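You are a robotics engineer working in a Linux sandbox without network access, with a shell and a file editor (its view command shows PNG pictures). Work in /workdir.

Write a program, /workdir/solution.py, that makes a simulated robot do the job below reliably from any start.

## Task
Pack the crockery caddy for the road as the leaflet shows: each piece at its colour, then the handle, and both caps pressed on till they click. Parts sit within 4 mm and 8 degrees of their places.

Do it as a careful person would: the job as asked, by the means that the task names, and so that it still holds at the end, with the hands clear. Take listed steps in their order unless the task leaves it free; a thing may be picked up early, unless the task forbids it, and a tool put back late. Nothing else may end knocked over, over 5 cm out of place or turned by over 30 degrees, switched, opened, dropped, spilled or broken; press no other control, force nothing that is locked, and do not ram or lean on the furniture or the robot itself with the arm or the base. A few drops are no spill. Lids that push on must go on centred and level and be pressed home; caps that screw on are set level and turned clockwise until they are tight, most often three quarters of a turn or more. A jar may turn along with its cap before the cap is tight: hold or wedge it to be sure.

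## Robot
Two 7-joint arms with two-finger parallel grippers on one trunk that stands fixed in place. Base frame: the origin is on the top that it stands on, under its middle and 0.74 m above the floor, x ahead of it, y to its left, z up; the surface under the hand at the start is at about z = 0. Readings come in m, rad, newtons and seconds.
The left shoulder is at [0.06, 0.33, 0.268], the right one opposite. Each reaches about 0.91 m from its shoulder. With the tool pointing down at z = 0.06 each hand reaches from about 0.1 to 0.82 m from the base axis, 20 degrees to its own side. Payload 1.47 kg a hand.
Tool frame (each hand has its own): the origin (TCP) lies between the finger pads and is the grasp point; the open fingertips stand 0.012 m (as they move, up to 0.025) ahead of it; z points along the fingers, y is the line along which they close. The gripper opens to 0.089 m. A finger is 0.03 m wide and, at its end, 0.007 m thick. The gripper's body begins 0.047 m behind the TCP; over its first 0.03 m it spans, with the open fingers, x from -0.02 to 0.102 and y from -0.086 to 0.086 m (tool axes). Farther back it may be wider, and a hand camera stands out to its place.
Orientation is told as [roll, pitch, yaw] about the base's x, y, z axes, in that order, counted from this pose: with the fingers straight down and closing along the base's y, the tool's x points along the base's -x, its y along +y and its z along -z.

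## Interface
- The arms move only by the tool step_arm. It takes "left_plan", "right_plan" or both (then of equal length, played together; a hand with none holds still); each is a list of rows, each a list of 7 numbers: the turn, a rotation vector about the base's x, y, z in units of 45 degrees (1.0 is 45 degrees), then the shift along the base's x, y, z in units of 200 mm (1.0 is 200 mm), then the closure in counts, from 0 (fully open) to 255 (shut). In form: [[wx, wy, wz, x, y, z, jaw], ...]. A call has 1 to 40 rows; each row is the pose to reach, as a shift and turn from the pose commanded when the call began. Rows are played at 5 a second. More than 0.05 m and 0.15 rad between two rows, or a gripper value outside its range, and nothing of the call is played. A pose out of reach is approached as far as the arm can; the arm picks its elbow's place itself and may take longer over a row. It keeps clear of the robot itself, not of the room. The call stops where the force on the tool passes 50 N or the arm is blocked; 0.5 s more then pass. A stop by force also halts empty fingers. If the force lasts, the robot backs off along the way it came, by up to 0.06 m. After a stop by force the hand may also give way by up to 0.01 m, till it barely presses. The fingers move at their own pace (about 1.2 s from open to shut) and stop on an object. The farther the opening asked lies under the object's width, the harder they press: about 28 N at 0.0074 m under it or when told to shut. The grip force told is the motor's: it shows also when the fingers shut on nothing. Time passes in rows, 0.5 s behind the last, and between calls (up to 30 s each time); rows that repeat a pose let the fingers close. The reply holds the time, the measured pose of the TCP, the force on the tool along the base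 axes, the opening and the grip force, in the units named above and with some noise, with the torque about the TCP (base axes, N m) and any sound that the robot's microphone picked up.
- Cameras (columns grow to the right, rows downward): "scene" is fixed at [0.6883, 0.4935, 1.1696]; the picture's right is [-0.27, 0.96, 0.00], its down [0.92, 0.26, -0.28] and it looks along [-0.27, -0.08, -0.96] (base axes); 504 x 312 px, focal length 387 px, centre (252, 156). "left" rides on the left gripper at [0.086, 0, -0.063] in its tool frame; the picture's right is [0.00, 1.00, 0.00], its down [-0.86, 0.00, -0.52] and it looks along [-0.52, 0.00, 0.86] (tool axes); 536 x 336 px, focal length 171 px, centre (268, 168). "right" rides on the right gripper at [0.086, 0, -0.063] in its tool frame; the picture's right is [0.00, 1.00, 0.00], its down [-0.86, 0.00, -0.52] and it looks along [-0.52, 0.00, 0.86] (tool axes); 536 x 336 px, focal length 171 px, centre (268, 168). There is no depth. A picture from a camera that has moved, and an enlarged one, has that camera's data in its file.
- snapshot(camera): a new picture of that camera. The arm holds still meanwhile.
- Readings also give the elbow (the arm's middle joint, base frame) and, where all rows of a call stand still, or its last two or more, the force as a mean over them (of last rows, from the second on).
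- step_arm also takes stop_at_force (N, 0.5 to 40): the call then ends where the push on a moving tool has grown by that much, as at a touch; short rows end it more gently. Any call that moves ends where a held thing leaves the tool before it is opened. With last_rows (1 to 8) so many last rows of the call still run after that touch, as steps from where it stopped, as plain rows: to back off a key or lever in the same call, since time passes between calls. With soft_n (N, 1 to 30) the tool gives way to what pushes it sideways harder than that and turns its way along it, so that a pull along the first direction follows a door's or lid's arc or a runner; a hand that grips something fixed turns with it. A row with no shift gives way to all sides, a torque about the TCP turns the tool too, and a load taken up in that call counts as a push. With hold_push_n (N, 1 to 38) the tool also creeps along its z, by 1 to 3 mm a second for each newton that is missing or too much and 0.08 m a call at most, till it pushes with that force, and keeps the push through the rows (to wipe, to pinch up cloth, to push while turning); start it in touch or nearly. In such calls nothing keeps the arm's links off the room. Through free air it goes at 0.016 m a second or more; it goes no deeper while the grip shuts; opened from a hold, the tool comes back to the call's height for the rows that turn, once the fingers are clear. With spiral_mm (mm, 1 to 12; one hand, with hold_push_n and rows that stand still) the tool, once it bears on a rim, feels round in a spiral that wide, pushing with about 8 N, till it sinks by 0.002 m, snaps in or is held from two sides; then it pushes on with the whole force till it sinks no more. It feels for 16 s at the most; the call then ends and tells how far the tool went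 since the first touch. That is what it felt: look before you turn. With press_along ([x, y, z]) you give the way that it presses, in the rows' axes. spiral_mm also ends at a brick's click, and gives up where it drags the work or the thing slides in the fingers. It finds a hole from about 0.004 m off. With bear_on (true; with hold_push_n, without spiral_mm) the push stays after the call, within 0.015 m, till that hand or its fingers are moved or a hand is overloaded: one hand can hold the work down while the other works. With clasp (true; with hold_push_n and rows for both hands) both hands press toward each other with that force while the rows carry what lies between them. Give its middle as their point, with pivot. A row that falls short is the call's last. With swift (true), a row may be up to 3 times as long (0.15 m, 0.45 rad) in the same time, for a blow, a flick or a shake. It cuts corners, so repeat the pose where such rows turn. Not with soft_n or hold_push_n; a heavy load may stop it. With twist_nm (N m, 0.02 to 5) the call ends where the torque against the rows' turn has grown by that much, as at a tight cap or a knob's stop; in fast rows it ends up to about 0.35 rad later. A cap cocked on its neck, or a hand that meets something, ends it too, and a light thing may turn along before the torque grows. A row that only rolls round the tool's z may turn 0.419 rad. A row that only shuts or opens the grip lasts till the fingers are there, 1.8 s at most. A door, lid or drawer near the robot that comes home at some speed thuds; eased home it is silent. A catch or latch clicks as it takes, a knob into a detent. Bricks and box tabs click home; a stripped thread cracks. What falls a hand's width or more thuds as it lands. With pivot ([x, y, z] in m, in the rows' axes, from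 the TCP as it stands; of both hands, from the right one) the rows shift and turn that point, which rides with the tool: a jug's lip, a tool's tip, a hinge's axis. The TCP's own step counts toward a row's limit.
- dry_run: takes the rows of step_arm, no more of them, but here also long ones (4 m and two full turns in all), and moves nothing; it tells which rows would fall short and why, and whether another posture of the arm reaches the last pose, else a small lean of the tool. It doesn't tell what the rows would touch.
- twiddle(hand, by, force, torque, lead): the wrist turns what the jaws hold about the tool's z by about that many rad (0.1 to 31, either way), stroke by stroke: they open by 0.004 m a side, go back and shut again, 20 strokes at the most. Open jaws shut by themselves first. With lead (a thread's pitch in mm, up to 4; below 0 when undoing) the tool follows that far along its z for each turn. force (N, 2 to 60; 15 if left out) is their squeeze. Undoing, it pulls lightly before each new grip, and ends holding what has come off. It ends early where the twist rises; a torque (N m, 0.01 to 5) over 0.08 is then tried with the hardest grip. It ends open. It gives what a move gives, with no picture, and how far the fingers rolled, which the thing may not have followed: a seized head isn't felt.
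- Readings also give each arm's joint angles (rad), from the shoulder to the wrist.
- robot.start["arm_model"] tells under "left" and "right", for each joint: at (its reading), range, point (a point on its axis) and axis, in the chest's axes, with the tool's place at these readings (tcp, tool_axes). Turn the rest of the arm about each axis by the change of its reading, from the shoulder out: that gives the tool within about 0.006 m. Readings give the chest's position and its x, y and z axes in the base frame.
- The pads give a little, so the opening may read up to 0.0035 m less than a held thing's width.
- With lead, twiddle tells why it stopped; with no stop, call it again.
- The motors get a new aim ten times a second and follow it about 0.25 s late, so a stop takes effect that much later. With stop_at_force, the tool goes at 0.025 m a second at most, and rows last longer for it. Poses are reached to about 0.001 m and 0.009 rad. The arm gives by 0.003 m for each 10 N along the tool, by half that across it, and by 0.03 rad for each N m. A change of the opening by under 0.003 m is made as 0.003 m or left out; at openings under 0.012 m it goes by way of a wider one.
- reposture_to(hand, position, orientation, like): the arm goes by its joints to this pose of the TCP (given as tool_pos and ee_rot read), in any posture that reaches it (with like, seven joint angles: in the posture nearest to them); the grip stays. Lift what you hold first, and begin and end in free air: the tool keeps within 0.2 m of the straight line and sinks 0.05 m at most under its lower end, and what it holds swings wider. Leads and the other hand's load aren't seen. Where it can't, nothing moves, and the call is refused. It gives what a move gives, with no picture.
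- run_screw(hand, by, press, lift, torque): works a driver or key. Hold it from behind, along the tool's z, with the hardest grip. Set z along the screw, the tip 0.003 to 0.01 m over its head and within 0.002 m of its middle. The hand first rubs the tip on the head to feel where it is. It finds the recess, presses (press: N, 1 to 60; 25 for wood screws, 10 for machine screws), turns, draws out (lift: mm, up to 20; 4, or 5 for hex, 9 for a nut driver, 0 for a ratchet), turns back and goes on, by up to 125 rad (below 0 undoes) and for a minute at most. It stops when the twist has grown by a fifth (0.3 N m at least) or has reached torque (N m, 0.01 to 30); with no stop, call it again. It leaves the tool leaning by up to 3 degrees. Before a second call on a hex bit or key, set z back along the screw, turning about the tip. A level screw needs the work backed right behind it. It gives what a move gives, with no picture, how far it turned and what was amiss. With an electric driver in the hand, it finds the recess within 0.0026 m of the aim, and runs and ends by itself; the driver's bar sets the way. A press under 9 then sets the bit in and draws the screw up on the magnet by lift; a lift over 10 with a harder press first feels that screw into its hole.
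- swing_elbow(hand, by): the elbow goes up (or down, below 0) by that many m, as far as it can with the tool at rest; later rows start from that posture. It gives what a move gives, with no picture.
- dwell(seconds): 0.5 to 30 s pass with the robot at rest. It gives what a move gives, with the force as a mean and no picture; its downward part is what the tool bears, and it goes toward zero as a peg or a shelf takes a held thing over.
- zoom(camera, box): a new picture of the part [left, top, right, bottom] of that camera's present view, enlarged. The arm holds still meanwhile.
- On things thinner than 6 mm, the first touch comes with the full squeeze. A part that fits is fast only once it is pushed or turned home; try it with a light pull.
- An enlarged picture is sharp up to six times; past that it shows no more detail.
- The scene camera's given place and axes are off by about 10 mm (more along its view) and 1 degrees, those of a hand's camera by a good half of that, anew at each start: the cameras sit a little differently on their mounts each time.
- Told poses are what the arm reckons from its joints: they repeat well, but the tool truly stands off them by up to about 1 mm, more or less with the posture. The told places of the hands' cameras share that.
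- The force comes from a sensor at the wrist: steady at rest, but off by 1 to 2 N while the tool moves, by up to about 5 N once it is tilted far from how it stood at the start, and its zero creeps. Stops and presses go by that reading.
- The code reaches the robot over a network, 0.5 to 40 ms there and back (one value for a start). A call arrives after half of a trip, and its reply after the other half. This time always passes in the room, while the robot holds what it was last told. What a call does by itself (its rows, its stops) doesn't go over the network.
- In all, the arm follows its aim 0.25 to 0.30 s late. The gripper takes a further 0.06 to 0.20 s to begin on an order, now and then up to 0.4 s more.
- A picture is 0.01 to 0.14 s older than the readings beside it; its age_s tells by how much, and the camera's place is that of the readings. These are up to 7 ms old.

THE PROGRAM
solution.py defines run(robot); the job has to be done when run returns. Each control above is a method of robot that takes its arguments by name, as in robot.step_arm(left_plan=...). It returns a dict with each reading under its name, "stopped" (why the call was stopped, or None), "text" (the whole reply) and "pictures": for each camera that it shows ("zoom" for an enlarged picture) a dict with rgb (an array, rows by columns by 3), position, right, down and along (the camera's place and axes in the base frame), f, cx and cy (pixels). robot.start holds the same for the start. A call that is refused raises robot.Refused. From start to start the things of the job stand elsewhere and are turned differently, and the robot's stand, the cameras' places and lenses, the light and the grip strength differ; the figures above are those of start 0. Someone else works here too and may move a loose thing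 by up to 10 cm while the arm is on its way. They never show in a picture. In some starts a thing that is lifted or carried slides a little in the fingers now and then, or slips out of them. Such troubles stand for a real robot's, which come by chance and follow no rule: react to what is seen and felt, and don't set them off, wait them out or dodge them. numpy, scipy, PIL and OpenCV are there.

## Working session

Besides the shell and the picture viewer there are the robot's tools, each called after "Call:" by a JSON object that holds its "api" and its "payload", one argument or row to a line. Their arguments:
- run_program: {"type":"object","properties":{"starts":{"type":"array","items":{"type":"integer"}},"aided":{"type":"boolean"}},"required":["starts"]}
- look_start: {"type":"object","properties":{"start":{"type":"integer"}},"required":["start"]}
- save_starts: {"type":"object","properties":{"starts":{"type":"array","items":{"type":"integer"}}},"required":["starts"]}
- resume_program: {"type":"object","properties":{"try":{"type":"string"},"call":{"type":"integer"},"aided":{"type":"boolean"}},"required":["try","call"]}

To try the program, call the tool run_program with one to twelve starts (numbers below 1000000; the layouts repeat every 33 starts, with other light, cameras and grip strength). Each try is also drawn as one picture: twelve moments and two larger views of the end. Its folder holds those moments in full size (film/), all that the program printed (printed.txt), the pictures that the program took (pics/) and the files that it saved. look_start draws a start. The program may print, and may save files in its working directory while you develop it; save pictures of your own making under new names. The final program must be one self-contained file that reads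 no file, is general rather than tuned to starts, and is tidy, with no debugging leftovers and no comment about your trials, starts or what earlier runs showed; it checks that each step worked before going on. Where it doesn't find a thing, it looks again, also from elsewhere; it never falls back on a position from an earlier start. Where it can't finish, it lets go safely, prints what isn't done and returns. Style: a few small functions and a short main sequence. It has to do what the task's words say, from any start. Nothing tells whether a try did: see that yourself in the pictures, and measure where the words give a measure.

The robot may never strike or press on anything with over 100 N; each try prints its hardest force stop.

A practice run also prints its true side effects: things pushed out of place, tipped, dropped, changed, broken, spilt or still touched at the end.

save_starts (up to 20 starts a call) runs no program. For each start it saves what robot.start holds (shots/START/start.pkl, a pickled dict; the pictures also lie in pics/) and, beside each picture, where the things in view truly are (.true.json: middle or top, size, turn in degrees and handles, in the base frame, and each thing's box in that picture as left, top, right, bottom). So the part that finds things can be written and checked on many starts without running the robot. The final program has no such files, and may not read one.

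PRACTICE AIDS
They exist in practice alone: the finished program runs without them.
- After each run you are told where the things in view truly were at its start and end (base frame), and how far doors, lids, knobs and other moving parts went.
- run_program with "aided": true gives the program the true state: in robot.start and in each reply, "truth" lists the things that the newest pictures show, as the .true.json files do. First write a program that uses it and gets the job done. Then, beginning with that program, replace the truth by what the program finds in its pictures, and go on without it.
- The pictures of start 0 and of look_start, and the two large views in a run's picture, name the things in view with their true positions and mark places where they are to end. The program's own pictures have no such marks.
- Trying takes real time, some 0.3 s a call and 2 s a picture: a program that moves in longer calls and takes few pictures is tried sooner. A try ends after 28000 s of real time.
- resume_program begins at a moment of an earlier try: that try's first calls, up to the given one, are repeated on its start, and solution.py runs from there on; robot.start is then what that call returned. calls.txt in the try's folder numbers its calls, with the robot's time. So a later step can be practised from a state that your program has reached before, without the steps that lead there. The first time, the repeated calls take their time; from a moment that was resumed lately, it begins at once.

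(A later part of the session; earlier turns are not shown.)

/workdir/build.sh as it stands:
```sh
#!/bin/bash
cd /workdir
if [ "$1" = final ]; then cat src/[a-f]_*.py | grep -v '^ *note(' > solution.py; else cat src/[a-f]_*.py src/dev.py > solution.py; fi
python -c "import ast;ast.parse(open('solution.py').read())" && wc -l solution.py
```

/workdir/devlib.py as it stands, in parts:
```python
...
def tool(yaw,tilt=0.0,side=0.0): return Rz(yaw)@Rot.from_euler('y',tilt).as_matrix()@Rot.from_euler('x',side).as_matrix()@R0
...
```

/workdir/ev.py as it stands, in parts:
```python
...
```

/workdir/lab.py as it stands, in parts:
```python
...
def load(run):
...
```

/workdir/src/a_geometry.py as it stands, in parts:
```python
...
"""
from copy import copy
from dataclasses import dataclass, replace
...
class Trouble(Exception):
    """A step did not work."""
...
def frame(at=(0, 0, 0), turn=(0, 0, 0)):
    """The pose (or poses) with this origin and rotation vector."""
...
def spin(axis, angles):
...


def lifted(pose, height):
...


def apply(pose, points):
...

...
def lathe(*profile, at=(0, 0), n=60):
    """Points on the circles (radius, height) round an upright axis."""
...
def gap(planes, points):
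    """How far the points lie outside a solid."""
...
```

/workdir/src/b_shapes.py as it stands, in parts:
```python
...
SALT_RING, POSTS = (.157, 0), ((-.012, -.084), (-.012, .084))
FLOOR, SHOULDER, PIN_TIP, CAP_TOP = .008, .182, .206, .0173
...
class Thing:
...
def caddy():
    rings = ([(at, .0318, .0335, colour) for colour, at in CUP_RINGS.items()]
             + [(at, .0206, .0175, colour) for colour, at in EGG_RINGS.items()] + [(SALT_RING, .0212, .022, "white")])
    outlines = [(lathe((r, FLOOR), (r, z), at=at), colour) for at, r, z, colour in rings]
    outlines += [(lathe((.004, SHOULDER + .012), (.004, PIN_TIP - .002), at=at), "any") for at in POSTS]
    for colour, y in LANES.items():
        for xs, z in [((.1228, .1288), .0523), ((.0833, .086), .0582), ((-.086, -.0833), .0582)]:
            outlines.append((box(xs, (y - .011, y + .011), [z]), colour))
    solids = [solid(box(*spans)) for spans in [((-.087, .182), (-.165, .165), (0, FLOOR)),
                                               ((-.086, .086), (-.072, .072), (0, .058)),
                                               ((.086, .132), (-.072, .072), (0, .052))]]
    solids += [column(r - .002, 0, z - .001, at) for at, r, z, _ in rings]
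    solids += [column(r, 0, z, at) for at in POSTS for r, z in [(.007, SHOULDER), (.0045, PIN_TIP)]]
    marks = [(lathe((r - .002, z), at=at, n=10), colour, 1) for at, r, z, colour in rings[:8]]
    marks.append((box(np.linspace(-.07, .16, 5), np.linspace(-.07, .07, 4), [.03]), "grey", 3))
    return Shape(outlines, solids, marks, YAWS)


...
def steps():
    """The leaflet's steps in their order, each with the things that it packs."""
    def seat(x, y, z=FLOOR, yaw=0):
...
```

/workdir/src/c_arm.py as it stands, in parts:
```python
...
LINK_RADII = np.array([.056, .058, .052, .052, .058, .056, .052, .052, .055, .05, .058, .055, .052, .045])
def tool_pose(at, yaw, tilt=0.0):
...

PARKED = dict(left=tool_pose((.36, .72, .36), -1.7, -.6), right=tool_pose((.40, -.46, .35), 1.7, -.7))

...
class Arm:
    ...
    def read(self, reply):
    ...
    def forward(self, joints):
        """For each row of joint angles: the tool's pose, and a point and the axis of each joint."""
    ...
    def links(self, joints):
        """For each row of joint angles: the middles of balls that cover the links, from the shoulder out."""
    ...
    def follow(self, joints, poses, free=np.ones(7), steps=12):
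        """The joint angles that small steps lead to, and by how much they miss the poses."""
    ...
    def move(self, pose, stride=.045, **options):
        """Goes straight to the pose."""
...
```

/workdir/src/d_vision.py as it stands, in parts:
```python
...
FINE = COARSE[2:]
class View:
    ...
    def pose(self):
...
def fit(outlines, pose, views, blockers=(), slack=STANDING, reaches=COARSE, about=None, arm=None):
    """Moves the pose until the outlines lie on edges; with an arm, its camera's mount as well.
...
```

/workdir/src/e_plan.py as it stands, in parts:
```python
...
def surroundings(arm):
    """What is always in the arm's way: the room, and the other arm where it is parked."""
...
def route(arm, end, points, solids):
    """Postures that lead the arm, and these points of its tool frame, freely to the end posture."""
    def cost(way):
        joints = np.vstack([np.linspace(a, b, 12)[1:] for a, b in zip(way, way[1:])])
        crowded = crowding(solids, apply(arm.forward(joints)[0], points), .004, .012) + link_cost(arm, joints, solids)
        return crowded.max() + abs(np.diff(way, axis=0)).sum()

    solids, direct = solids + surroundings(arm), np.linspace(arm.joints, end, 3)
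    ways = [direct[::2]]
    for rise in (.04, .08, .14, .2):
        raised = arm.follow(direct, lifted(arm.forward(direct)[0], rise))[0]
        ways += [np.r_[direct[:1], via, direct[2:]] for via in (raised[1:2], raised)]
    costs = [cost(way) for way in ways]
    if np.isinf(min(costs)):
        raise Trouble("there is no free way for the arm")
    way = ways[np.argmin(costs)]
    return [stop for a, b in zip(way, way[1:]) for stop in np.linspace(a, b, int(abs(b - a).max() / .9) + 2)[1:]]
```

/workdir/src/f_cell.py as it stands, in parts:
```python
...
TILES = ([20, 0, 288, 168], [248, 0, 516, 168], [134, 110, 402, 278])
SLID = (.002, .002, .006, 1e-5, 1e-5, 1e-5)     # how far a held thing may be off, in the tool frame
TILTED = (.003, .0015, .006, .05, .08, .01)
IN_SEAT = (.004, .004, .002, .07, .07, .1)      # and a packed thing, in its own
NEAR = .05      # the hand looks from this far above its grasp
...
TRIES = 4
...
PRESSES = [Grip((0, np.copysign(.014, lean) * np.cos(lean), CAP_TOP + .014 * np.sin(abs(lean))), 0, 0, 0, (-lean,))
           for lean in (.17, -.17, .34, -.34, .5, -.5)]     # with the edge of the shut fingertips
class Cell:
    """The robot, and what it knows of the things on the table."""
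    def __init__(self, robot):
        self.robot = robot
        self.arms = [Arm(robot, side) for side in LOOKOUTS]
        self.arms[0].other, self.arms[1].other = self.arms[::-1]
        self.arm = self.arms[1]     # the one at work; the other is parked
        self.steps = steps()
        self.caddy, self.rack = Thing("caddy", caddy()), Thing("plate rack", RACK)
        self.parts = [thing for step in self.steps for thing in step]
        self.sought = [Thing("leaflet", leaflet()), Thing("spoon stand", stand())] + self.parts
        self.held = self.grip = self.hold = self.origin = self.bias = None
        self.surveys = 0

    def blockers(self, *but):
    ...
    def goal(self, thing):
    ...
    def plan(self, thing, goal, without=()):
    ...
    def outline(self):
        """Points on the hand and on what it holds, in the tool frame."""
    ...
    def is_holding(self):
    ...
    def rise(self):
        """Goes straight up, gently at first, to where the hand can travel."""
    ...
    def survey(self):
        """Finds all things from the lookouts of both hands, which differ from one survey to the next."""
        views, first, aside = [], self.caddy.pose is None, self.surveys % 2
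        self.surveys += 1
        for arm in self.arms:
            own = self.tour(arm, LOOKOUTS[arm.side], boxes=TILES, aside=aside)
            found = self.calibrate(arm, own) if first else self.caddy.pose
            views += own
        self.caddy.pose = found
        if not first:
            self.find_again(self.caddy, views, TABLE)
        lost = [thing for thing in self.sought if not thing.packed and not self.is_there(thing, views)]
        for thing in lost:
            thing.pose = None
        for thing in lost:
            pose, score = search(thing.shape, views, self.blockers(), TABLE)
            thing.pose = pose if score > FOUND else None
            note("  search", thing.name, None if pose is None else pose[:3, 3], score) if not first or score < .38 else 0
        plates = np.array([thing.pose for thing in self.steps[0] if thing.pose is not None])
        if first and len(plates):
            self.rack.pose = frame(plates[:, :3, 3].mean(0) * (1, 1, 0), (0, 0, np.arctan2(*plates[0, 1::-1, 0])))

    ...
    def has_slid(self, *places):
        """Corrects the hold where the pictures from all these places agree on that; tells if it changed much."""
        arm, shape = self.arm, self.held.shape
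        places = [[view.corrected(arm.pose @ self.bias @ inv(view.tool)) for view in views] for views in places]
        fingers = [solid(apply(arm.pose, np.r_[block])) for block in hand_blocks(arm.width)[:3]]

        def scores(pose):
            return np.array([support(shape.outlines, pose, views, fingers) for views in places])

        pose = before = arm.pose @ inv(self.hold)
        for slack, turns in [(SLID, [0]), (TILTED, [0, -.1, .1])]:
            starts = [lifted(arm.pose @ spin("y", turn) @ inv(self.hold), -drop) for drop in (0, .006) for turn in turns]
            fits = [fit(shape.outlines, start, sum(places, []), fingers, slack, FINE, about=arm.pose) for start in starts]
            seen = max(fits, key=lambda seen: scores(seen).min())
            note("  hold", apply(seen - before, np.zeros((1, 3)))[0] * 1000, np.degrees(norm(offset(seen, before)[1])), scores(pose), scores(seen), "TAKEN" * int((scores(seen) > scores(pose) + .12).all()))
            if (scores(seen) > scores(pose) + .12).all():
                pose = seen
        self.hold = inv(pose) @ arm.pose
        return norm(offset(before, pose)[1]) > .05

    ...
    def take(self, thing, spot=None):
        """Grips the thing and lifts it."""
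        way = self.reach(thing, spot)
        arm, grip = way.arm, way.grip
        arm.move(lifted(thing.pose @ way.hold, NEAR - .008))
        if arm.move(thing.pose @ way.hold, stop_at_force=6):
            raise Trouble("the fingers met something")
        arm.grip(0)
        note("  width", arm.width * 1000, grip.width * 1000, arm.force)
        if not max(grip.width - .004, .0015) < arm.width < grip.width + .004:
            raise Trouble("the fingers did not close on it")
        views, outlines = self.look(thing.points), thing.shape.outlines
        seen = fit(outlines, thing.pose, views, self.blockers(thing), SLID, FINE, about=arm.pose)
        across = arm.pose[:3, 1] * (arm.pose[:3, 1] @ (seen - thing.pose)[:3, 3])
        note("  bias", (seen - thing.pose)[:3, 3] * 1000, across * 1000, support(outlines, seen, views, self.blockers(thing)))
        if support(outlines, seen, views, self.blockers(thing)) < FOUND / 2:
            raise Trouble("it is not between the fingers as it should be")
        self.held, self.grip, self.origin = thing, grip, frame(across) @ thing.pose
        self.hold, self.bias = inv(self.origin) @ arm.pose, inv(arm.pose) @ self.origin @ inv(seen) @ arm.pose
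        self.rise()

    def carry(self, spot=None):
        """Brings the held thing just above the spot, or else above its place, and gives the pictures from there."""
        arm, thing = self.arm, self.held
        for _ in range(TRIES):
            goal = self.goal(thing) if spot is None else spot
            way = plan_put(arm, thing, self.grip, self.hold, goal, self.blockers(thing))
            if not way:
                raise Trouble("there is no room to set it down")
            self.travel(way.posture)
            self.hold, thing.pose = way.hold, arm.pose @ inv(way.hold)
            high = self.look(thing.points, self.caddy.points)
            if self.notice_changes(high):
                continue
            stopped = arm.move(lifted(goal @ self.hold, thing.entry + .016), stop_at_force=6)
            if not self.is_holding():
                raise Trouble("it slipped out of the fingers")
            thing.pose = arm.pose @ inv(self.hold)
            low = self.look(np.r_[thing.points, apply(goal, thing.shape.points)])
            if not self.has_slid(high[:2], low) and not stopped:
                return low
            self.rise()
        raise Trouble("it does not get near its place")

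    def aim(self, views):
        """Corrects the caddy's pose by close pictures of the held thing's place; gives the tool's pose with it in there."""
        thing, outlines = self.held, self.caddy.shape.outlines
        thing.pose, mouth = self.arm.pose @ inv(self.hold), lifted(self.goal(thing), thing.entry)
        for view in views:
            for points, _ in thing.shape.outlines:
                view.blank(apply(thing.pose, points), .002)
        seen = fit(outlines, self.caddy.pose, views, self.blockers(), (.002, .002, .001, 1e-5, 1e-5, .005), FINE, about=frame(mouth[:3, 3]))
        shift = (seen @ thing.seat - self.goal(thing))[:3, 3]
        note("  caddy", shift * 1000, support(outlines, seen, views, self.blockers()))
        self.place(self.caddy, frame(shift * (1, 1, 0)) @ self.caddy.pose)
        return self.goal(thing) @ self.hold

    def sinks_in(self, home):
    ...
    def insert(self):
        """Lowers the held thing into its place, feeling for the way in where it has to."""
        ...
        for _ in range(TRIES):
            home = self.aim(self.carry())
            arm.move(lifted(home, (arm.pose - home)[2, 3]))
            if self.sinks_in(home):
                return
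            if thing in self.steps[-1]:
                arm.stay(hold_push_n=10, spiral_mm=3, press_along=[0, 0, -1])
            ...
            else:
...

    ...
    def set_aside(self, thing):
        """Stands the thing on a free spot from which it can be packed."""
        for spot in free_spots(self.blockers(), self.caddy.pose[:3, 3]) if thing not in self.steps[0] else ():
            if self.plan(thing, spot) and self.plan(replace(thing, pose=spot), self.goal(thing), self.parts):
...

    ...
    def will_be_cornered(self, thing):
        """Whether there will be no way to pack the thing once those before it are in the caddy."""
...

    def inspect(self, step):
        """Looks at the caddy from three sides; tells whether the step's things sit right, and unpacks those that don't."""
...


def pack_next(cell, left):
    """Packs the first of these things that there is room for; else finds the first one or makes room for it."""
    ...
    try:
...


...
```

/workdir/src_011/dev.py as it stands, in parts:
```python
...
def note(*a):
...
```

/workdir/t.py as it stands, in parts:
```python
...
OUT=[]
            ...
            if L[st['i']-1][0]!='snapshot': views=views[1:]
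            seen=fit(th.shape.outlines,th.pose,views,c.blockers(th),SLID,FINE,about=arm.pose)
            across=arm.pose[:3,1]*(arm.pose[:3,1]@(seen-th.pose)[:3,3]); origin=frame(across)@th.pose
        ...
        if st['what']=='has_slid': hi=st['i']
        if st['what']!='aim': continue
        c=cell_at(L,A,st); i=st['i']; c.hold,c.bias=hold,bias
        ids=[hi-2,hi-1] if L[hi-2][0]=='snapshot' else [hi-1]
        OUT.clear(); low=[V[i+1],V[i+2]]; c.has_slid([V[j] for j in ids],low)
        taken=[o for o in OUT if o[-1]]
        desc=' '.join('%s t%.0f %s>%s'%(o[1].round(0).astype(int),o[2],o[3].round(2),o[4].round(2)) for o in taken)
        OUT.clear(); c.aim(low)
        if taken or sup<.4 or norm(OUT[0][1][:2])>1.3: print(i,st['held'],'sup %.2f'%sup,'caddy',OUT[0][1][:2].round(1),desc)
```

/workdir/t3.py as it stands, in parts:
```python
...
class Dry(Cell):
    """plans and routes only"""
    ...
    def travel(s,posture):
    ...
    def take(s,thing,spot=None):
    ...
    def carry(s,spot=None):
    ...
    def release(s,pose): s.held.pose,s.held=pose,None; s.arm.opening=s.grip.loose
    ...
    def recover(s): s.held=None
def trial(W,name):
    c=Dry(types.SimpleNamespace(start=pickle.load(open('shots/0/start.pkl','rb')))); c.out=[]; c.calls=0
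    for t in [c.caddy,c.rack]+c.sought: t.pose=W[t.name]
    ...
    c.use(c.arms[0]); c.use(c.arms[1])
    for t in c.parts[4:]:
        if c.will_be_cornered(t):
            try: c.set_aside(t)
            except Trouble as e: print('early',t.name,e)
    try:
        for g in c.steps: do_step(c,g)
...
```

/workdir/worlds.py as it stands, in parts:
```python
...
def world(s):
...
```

```bash
cd /workdir && python - <<'E'
def sub(p,a,b,n=1):
    s=open(p).read(); assert s.count(a)>=1,(p,a); open(p,'w').write(s.replace(a,b) if n==0 else s.replace(a,b,n))
sub('src/b_shapes.py',"""    outlines += [(lathe((.004, SHOULDER + .012), (.004, PIN_TIP - .002), at=at), "any") for at in POSTS]
""","")
sub('src/c_arm.py','''PARKED = dict''','''def level(tool):
    """The tool's pose without its lean."""
    return tool_pose(tool[:3, 3], np.arctan2(-tool[0, 1], tool[1, 1]))


PARKED = dict''')
f='src/f_cell.py'
sub(f,"""SLID = (.002, .002, .006, 1e-5, 1e-5, 1e-5)     # how far a held thing may be off, in the tool frame
TILTED = (.003, .0015, .006, .05, .08, .01)
""","""GRIPPED = (.002, .002, .002, 1e-5, 1e-5, 1e-5)  # how far a held thing may be off, in the level tool's frame
SLID = (.0002, .001, .006, 1e-5, 1e-5, 1e-5)
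TILTED = (.0005, .001, .006, .05, .08, .01)
""")
sub(f,"""            starts = [lifted(arm.pose @ spin("y", turn) @ inv(self.hold), -drop) for drop in (0, .006) for turn in turns]
            fits = [fit(shape.outlines, start, sum(places, []), fingers, slack, FINE, about=arm.pose) for start in starts]
""","""            starts = [lifted(arm.pose @ spin("y", turn) @ inv(self.hold), -drop) for drop in (0, .006) for turn in turns]
            fits = [fit(shape.outlines, start, sum(places, []), fingers, slack, FINE, level(arm.pose)) for start in starts]
""")
sub(f,"self.blockers(thing), SLID, FINE, about=arm.pose)","self.blockers(thing), GRIPPED, FINE, level(arm.pose))")
sub(f,"""            if not self.has_slid(high[:2], low) and not stopped:
                return low
""","""            tilted = thing not in self.plates and self.has_slid(high[:2], low)
            if not tilted and not stopped:
                return low
""")
sub(f,"""        self.steps = steps()
""","""        self.steps = steps()
        self.plates, self.caps = self.steps[0], self.steps[-1]
""")
sub(f,"self.steps[0] if thing.pose","self.plates if thing.pose")
sub(f,"not in self.steps[0]","not in self.plates")
sub(f,"in self.steps[-1]","in self.caps",0)
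sub(f,'''    def aim(self, views):
        """Corrects the caddy's pose by close pictures of the held thing's place; gives the tool's pose with it in there."""
''','''    def aim(self, views):
        """Corrects the caddy's pose by close pictures of the held thing's ring or slot."""
''')
sub(f,"""@ self.caddy.pose)
        return self.goal(thing) @ self.hold
""","""@ self.caddy.pose)
""")
sub(f,"""            home = self.aim(self.carry())
""","""            views = self.carry()
            if thing.seat[2, 3] < SHOULDER:
                self.aim(views)
            home = self.goal(thing) @ self.hold
""")
s=open(f).read()
i=s.index('def pack_next')
s=s[:i]+'''def attempt(cell, action, thing):
    """Does something with a thing; if that goes wrong, says so and gets the hand free again."""
    try:
        action(thing)
    except Trouble as trouble:
        note("TROUBLE", thing.name, trouble)
        print(f"{thing.name}: {trouble}")
        thing.troubles += 1
        cell.recover()


def clear_corners(cell):
    """Stands elsewhere the things that could not be reached once the caddy fills up."""
    for thing in cell.parts:
        if thing not in cell.plates and thing.pose is not None and cell.will_be_cornered(thing):
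            attempt(cell, cell.set_aside, thing)


def pack_next(cell, left):
    """Packs the first of these things that there is room for; else finds the first one or makes room for it."""
    thing = next((thing for thing in left if thing.pose is not None and cell.plan(thing, cell.goal(thing))), None)
    if thing:
        attempt(cell, cell.pack, thing)
    elif left[0].pose is None:
        left[0].troubles += 1
        cell.survey()
    else:
        attempt(cell, cell.make_room, left[0])


def do_step(cell, step):
    """Packs the things of a step and checks that they sit right."""
    for _ in range(3 * len(step) + TRIES):
        left = [thing for thing in step if not thing.packed]
        if any(thing.troubles > TRIES for thing in left):
            break
        pack_next(cell, left)
        if all(thing.packed for thing in step) and cell.inspect(step):
            return
    raise Trouble("a step could not be finished")


def run(robot):
    cell = Cell(robot)
    try:
        for arm in cell.arms:
            arm.move(lifted(arm.pose, max(0, .37 - arm.pose[2, 3])))
        cell.survey()
        clear_corners(cell)
        for step in cell.steps:
            do_step(cell, step)
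        cell.travel(cell.arm.parked)
    except Trouble as trouble:
        print(trouble)
        cell.give_up()
    print("not done:", ", ".join(thing.name for thing in cell.parts if not thing.packed) or "nothing")
'''
s=s.replace('''    def inspect(self, step):''','''    def give_up(self):
        """Sets down what the hand may still hold right where it is, and gets the hand clear."""
        with suppress(Trouble):
            if self.is_holding():
                self.arm.move(lifted(self.arm.pose, -self.arm.pose[2, 3]), stop_at_force=4)
                self.release(self.arm.pose @ inv(self.hold))
            self.rise()

    def inspect(self, step):''')
open(f,'w').write(s)
sub('src/a_geometry.py','from copy import copy','from contextlib import suppress\nfrom copy import copy')
sub('t.py',"SLID,FINE,about=arm.pose","GRIPPED,FINE,about=level(arm.pose)")
sub('t.py',"if st['what']!='aim': continue","if st['what']!='aim': continue\n        if 'plate' in st['held']: hi=None")
sub('t.py',"        ids=[hi-2,hi-1] if L[hi-2][0]=='snapshot' else [hi-1]\n        OUT.clear(); low=[V[i+1],V[i+2]]; c.has_slid([V[j] for j in ids],low)","        OUT.clear(); low=[V[i+1],V[i+2]]\n        if hi: c.has_slid([V[j] for j in ([hi-2,hi-1] if L[hi-2][0]=='snapshot' else [hi-1])],low)")
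sub('t.py',"if taken or sup<.4 or norm(OUT[0][1][:2])>1.3","if taken or sup<.4 or norm(OUT[0][1][:2])>1.3 and 'cap' not in st['held']")
sub('t3.py',"""    for t in c.parts[4:]:
        if c.will_be_cornered(t):
            try: c.set_aside(t)
            except Trouble as e: print('early',t.name,e)
""","    clear_corners(c)\n")
E
./build.sh; (time python t.py 011_4 011_5 011_7 011_10 > v/o1.txt 2>&1) 2>&1 | grep real & (time python t3.py 0 1 2 3 4 5 6 7 9 10 11 > v/o2.txt 2>&1) 2>&1 | grep real; wait; cat v/o1.txt; cut -c1-420 v/o2.txt
```

```text
1323 solution.py
real	0m58.515s
Still running in the background as job /tmp/bash_jobs.1000/36a9d3f1b0c7 (pid 27691).
```

```bash
cd /workdir && cat v/o1.txt; cut -c1-420 v/o2.txt; ps aux --sort=-%cpu | head -3
```

```text
011_4
488 red egg cup sup 0.65 caddy [ 0.6 -1.4] 
522 yellow egg cup sup 0.76 caddy [-2.2  0.4] 
556 green egg cup sup 0.71 caddy [1.2 0.7] 
707 yellow spoon sup 0.73 caddy [ 0.1 -0.2] [ 0  1 -2] t0 [0.37 0.47]>[0.59 0.68]
881 handle sup 0.65 caddy [-0.1 -0.1] [1 0 0] t0 [0.44 0.41]>[0.6  0.58]
929 right cap sup 0.81 caddy [0.2 0.3] [0 0 1] t0 [0.61 0.57]>[0.76 0.72]
011_5
496 yellow egg cup sup 0.78 caddy [-0.2  0.1] [1 1 1] t1 [0.56 0.38]>[0.71 0.51]
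011_7
299 blue cup sup 0.94 caddy [0. 0.] [1 1 1] t0 [0.28 0.59]>[0.74 0.91]
422 red egg cup sup 0.78 caddy [-0.8  0.3] [ 0  0 -1] t0 [0.48 0.51]>[0.63 0.76]
456 yellow egg cup sup 0.68 caddy [-3.   2.3] 
793 handle sup 0.71 caddy [0.1 0.1] [2 0 0] t0 [0.23 0.24]>[0.52 0.54]
842 right cap sup 0.82 caddy [0.5 0.3] [0 0 1] t0 [0.56 0.51]>[0.71 0.72]
892 left cap sup 0.76 caddy [-0.2  1.2] [1 0 0] t0 [0.57 0.59]>[0.8  0.76]
011_10
328 blue cup sup 0.93 caddy [-0. -0.] [1 1 0] t0 [0.56 0.47]>[0.92 0.89]
363 yellow cup sup 0.73 caddy [ 0.5 -1.3] 
485 yellow egg cup sup 0.68 caddy [-2.8  2.4] 
617 red spoon sup 0.74 caddy [ 0.7 -0. ] [0 1 1] t0 [0.37 0.35]>[0.79 0.7 ]
663 yellow spoon sup 0.72 caddy [-1.  -0.2] [ 0  1 -2] t0 [0.28 0.45]>[0.65 0.69]
784 salt pot sup 0.79 caddy [-0.3 -0.4] [0 1 0] t0 [0.61 0.51]>[0.81 0.76]
881 right cap sup 0.57 caddy [0.8 0.7] [0 0 2] t0 [0.36 0.32]>[0.65 0.69]
ASIDE red spoon [ 0.2  -0.02]
0 143 red spoon 15.5l stem(-158, -49); press 5.1r(-105, -10); press 5.7l(-165, -29) 
1 142 press 5.1r(-105, -10); press 5.7l(-165, -29) 
2 154 press 5.0r(-105, -10); press 5.7l(-165, -29) 
USER       PID %CPU %MEM    VSZ   RSS TTY      STAT START   TIME COMMAND
agent    27728 25.0  0.1   7112  4208 ?        R    04:11   0:00 ps aux --sort=-%cpu
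```

```bash
cd /workdir && sed -i "s/for run,i in .*/for run,i in [(a.split(':')[0],int(a.split(':')[1])) for a in sys.argv[1:]]:/" t2.py && python t2.py 011_7:456 011_10:485 011_10:363
```

```text
  caddy [-3.0038  2.2241  0.4498] 0.7399
  caddy [-2.7865  2.3718  0.2949] 0.7244
  caddy [ 0.4767 -1.2517  0.7672] 0.9025
```

View /workdir/v/a.png

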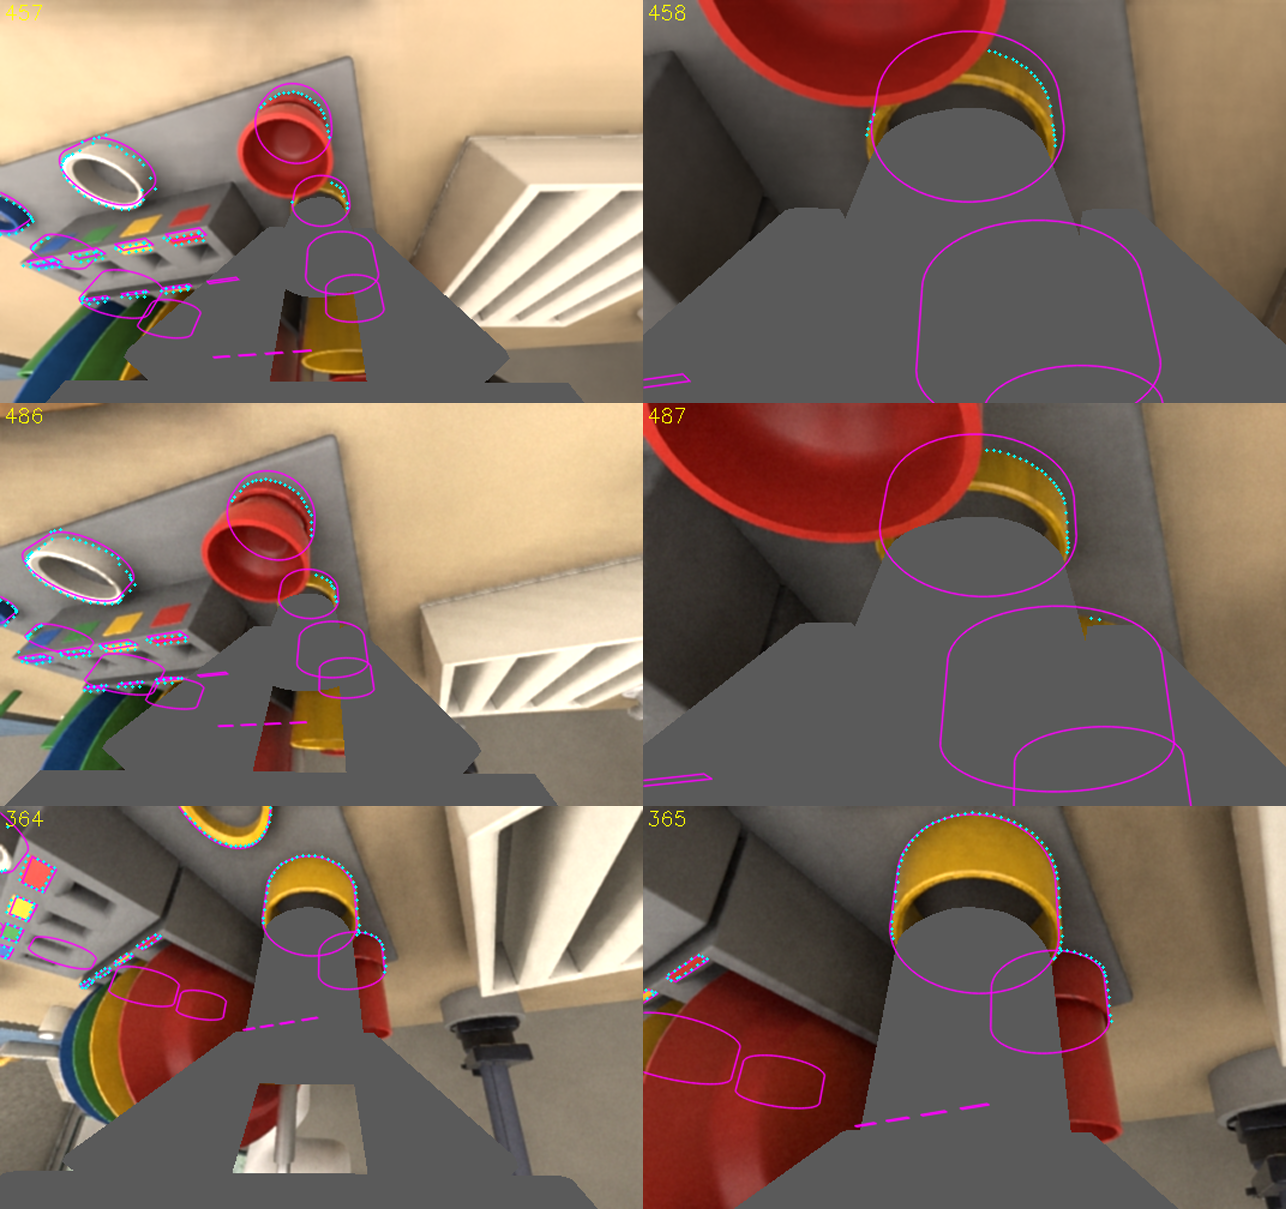

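```bash
cd /workdir && sleep 560; cut -c1-420 v/o2.txt
```

```text
ASIDE red spoon [ 0.2  -0.02]
0 143 red spoon 15.5l stem(-158, -49); press 5.1r(-105, -10); press 5.7l(-165, -29) 
1 142 press 5.1r(-105, -10); press 5.7l(-165, -29) 
2 154 press 5.0r(-105, -10); press 5.7l(-165, -29) 
3 130 press 5.0l(-180, -10); press 5.7l(-165, -29) 
ASIDE green spoon [ 0.5  -0.08]
TROUBLE left cap there is no free way for the arm
left cap: there is no free way for the arm
TROUBLE left cap there is no free way for the arm
left cap: there is no free way for the arm
TROUBLE left cap there is no free way for the arm
left cap: there is no free way for the arm
TROUBLE left cap there is no free way for the arm
left cap: there is no free way for the arm
TROUBLE left cap there is no free way for the arm
left cap: there is no free way for the arm
a step could not be finished
4 143 red egg cup 3.8r; yellow egg cup 2.7r; press 5.0l(176, -10); left cap 11.6l; press 6.7l(176, -29); left cap 16.3l; press 6.7l(176, -29); left cap 16.3l; press 6.7l(176, -29); left cap 16.3l; press 6.7l(176, -29); left cap 16.3l; press 6.7l(176, -29) NOT DONE
ASIDE red spoon [0.22 0.56]
5 167 right cap 8.6l; press 5.1r(-105, -10); press 5.8l(-165, -29) 
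6 144 press 5.2r(-105, -10); left cap 8.6l; press 5.7l(-165, -29) 
7 156 press 4.3r(-90, -10); left cap 9.8l; press 6.1l(-165, -29) 
9 159 right cap 9.9l; press 5.1r(-105, -10); press 5.8l(-165, -29) 
10 160 press 4.3r(-90, -10); left cap 9.3l; press 6.1l(-165, -29) 
```

```bash
cd /workdir && for r in 007_start1 008_start1 009_start1 010_start2; do echo "== $r"; grep -n -E "hold_push_n|clicked" runs/$r/solution.py | cut -c1-170; grep -E -A8 "right cap [0-9]" runs/$r/notes.txt runs/$r/printed.txt 2>/dev/null | cut -d- -f2- | cut -c1-120 | head -12; done; tail -1 v/o2.txt | cut -c1-300
```

```text
== 007_start1
== 008_start1
== 009_start1
runs/009_start1/notes.txt: 584 right cap 6.350 left tilt 9.740
 590   sight [-0.6 1.3 0.0] 0.860
 593   width 0.023 0.023 [-0.200 0.500 0.600]
 597   hold [0.812 0.165 -0.810] [-0.067 -0.147 0.001] 0.826
 603   hold [0.571 -0.656 -0.841] [0.234 -0.895 -0.011] 0.841
 603   caddy [0.028 -0.524 0.139] 0.501
 605   down [0.3 -0.4 11.3] [-0.7 0.6 1.0] stopped in row 6 (left hand): the force on the tool changed by as much as was
 609   hold [0.337 -0.260 0.058] [0.1 -1.3 -0.0] 0.843
 609   caddy [-0.059 -0.420 0.064] 0.476
== 010_start2
326:        self.clicked = False
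335:        self.clicked |= "click" in reply["text"]
961:                arm.stay(hold_push_n=10, spiral_mm=3, press_along=[0, 0, -1])
973:            if arm.clicked:
976:            note("  press", force, (arm.pose - start)[:3, 3] * 1000, arm.force, arm.clicked)
988:        self.arm.clicked = False
11 152 press 5.1r(-105, -10); press 5.7l(-165, -29) 
```

```bash
cd /workdir && sed -n 966,996p runs/010_start2/solution.py; for s in 2 3 4 5 6 7 9 10 11; do echo "== $s"; grep -E -h "  press|cap [0-9]|TROUBLE.*cap" runs/010_start$s/notes.txt | cut -c1-100 | head -7; done
```

```text
        raise Trouble("it does not go into its place")

    def press(self):
        """Presses the held cap down till it clicks."""
        arm = self.arm
        start = arm.pose
        for force in (15, 25, 35):
            if arm.clicked:
                return
            arm.move(lifted(arm.pose, -.015), stride=.001, stop_at_force=force)
            note("  press", force, (arm.pose - start)[:3, 3] * 1000, arm.force, arm.clicked)

    def release(self):
        arm, thing = self.arm, self.held
        self.held = None
        arm.grip(thing.grip.loose)
        arm.move(lifted(arm.pose, .03), stride=.01)
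        self.rise()

    def pack(self, thing):
        self.take(thing, self.reach(thing))
        self.carry(thing)
        self.arm.clicked = False
        self.insert(thing)
        if thing in self.steps[-1]:
            self.press()
        thing.pose, thing.packed = self.goal(thing), True
        self.release()

    def inspect(self, step):
        views = self.tour(self.arms[1], CHECKS, *[thing.points for thing in step if thing.packed])
== 2
== 3
 320   doubt right cap 0.250 0.232 [-10.9 -4.5 -0.0]
== 4
== 5
== 6
 809 right cap 5.488 left tilt -9.740
 839   press 15 [0.300 0.000 0.000] [0.2 0.1 2.4] False
 840   press 25 [0.5 -0.9 -3.8] [-0.7 0.5 2.7] False
 841   press 35 [0.7 -1.7 -5.0] [-1.3 0.5 2.8] False
 844 left cap 7.499 left tilt -9.740
 874   press 15 [0.400 -0.100 0.000] [-0.3 0.4 2.9] False
 875   press 25 [0.7 0.7 -4.4] [0.4 0.0 1.4] False
== 7
 269   doubt left cap 0.127 0 None
== 9
 287   doubt right cap 0.097 0.219 [82.1 -16.0 -0.0]
== 10
== 11
 266   doubt left cap 0.124 0.166 [-4.6 -17.0 -0.0]
```

```bash
cd /workdir && cat > t4.py <<'E'
from t3 import *
W=world(int(sys.argv[1]))
c=Dry(types.SimpleNamespace(start=pickle.load(open('shots/0/start.pkl','rb')))); c.out=[]; c.calls=0
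for t in [c.caddy,c.rack]+c.sought: t.pose=W[t.name]
for t in c.parts[:-1]: t.pose=c.goal(t); t.packed=True
print('caddy',c.caddy.pose[:3,3],yaw(c.caddy.pose))
c.arm.joints=c.arm.parked
cap=c.parts[-1]
c.take(cap); c.carry(); c.release(c.goal(cap)); arm=c.arm
way=c.plan(replace(cap,grips=PRESSES),cap.pose,[cap]); arm.opening=0
print(arm.joints,way.posture,way.cost)
J=np.linspace(arm.joints,way.posture,12); S=c.blockers()+surroundings(arm)
T=arm.forward(J)[0]; P=apply(T,c.outline())
print(T[:,:3,3])
for k,pl in enumerate(S):
    g=gap(pl,P).min(1); b=(gap(pl,arm.links(J))-LINK_RADII)
    if g.min()<.02: print(k,'hand',g.round(3))
    if pl is arm.foot: print('foot',b[:,9:].min(1).round(3),b[:,9:].argmin(1))
    elif b.min()<.02: print(k,'link',b.min(1).round(3),b.argmin(1))
print(np.minimum(J - arm.limits[:, 0], arm.limits[:, 1] - J).min(1), arm.limits)
E
python t4.py 4
```

```text
caddy [0.2305 0.2901 0.    ] -4.437678533354915
[-0.9981 -1.0756  0.4     2.6202  0.3333  1.7315 -0.0962] [ 1.1377 -1.1075 -0.8     2.3872 -0.4114  2.0907  0.6349] 6.717453259286437
[[0.2275 0.3768 0.2637]
 [0.2191 0.3617 0.2806]
 [0.2087 0.3516 0.2949]
 [0.198  0.3465 0.3062]
 [0.1887 0.3462 0.3144]
 [0.1821 0.3497 0.3193]
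 [0.1794 0.3557 0.3207]
 [0.181  0.3628 0.3187]
 [0.1869 0.3695 0.3134]
 [0.1967 0.3744 0.3049]
 [0.2096 0.3764 0.2934]
 [0.2244 0.3748 0.2793]]
foot [0.08  0.067 0.055 0.047 0.047 0.047 0.047 0.049 0.053 0.067 0.084 0.1  ] [4 4 4 4 4 4 4 4 4 4 4 4]
47 hand [0.014 0.024 0.036 0.047 0.055 0.061 0.063 0.062 0.055 0.045 0.037 0.027]
51 link [ 0.041  0.003 -0.03  -0.055 -0.071 -0.078 -0.075 -0.062 -0.04  -0.009  0.028  0.072] [6 4 4 4 4 4 4 4 4 4 4 4]
[0.5389 0.56   0.5812 0.6024 0.6236 0.6448 0.6659 0.6871 0.7083 0.7295 0.7507 0.7718] [[-3.0543  3.0543]
 [-2.0246  2.0595]
 [-3.0543  3.0543]
 [-0.0524  3.1591]
 [-3.0543  3.0543]
 [-1.6581  3.1067]
 [-3.0543  3.0543]]
```

```bash
cd /workdir && python - <<'E'
def sub(p,a,b,n=1):
    s=open(p).read(); assert s.count(a)>=1,(p,a); open(p,'w').write(s.replace(a,b) if n==0 else s.replace(a,b,n))
sub('src/e_plan.py',"""    ways = [direct[::2]]
    for rise in (.04, .08, .14, .2):
        raised = arm.follow(direct, lifted(arm.forward(direct)[0], rise))[0]
""","""    ways = [direct[::2], np.array([arm.joints, arm.parked, end])]
    for out, up in [(0, .04), (0, .08), (0, .14), (0, .2), (.1, .06), (.2, .1)]:
        raised = arm.follow(direct, frame((out, 0, up)) @ arm.forward(direct)[0])[0]
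""")
E
echo "print(np.array(route(arm,way.posture,c.outline(),c.blockers())))" >> t4.py; python t4.py 4 | tail -6; ./build.sh
```

```text
[[-1.0166 -0.4767  0.2667  1.9599  0.3212  1.9287  0.113 ]
 [-1.0351  0.1221  0.1333  1.2996  0.3091  2.126   0.3223]
 [-1.0536  0.721   0.      0.6393  0.297   2.3233  0.5315]
 [-0.3232  0.1115 -0.2667  1.222   0.0609  2.2457  0.566 ]
 [ 0.4072 -0.498  -0.5333  1.8046 -0.1753  2.1682  0.6004]
 [ 1.1377 -1.1075 -0.8     2.3872 -0.4114  2.0907  0.6349]]
1323 solution.py
```

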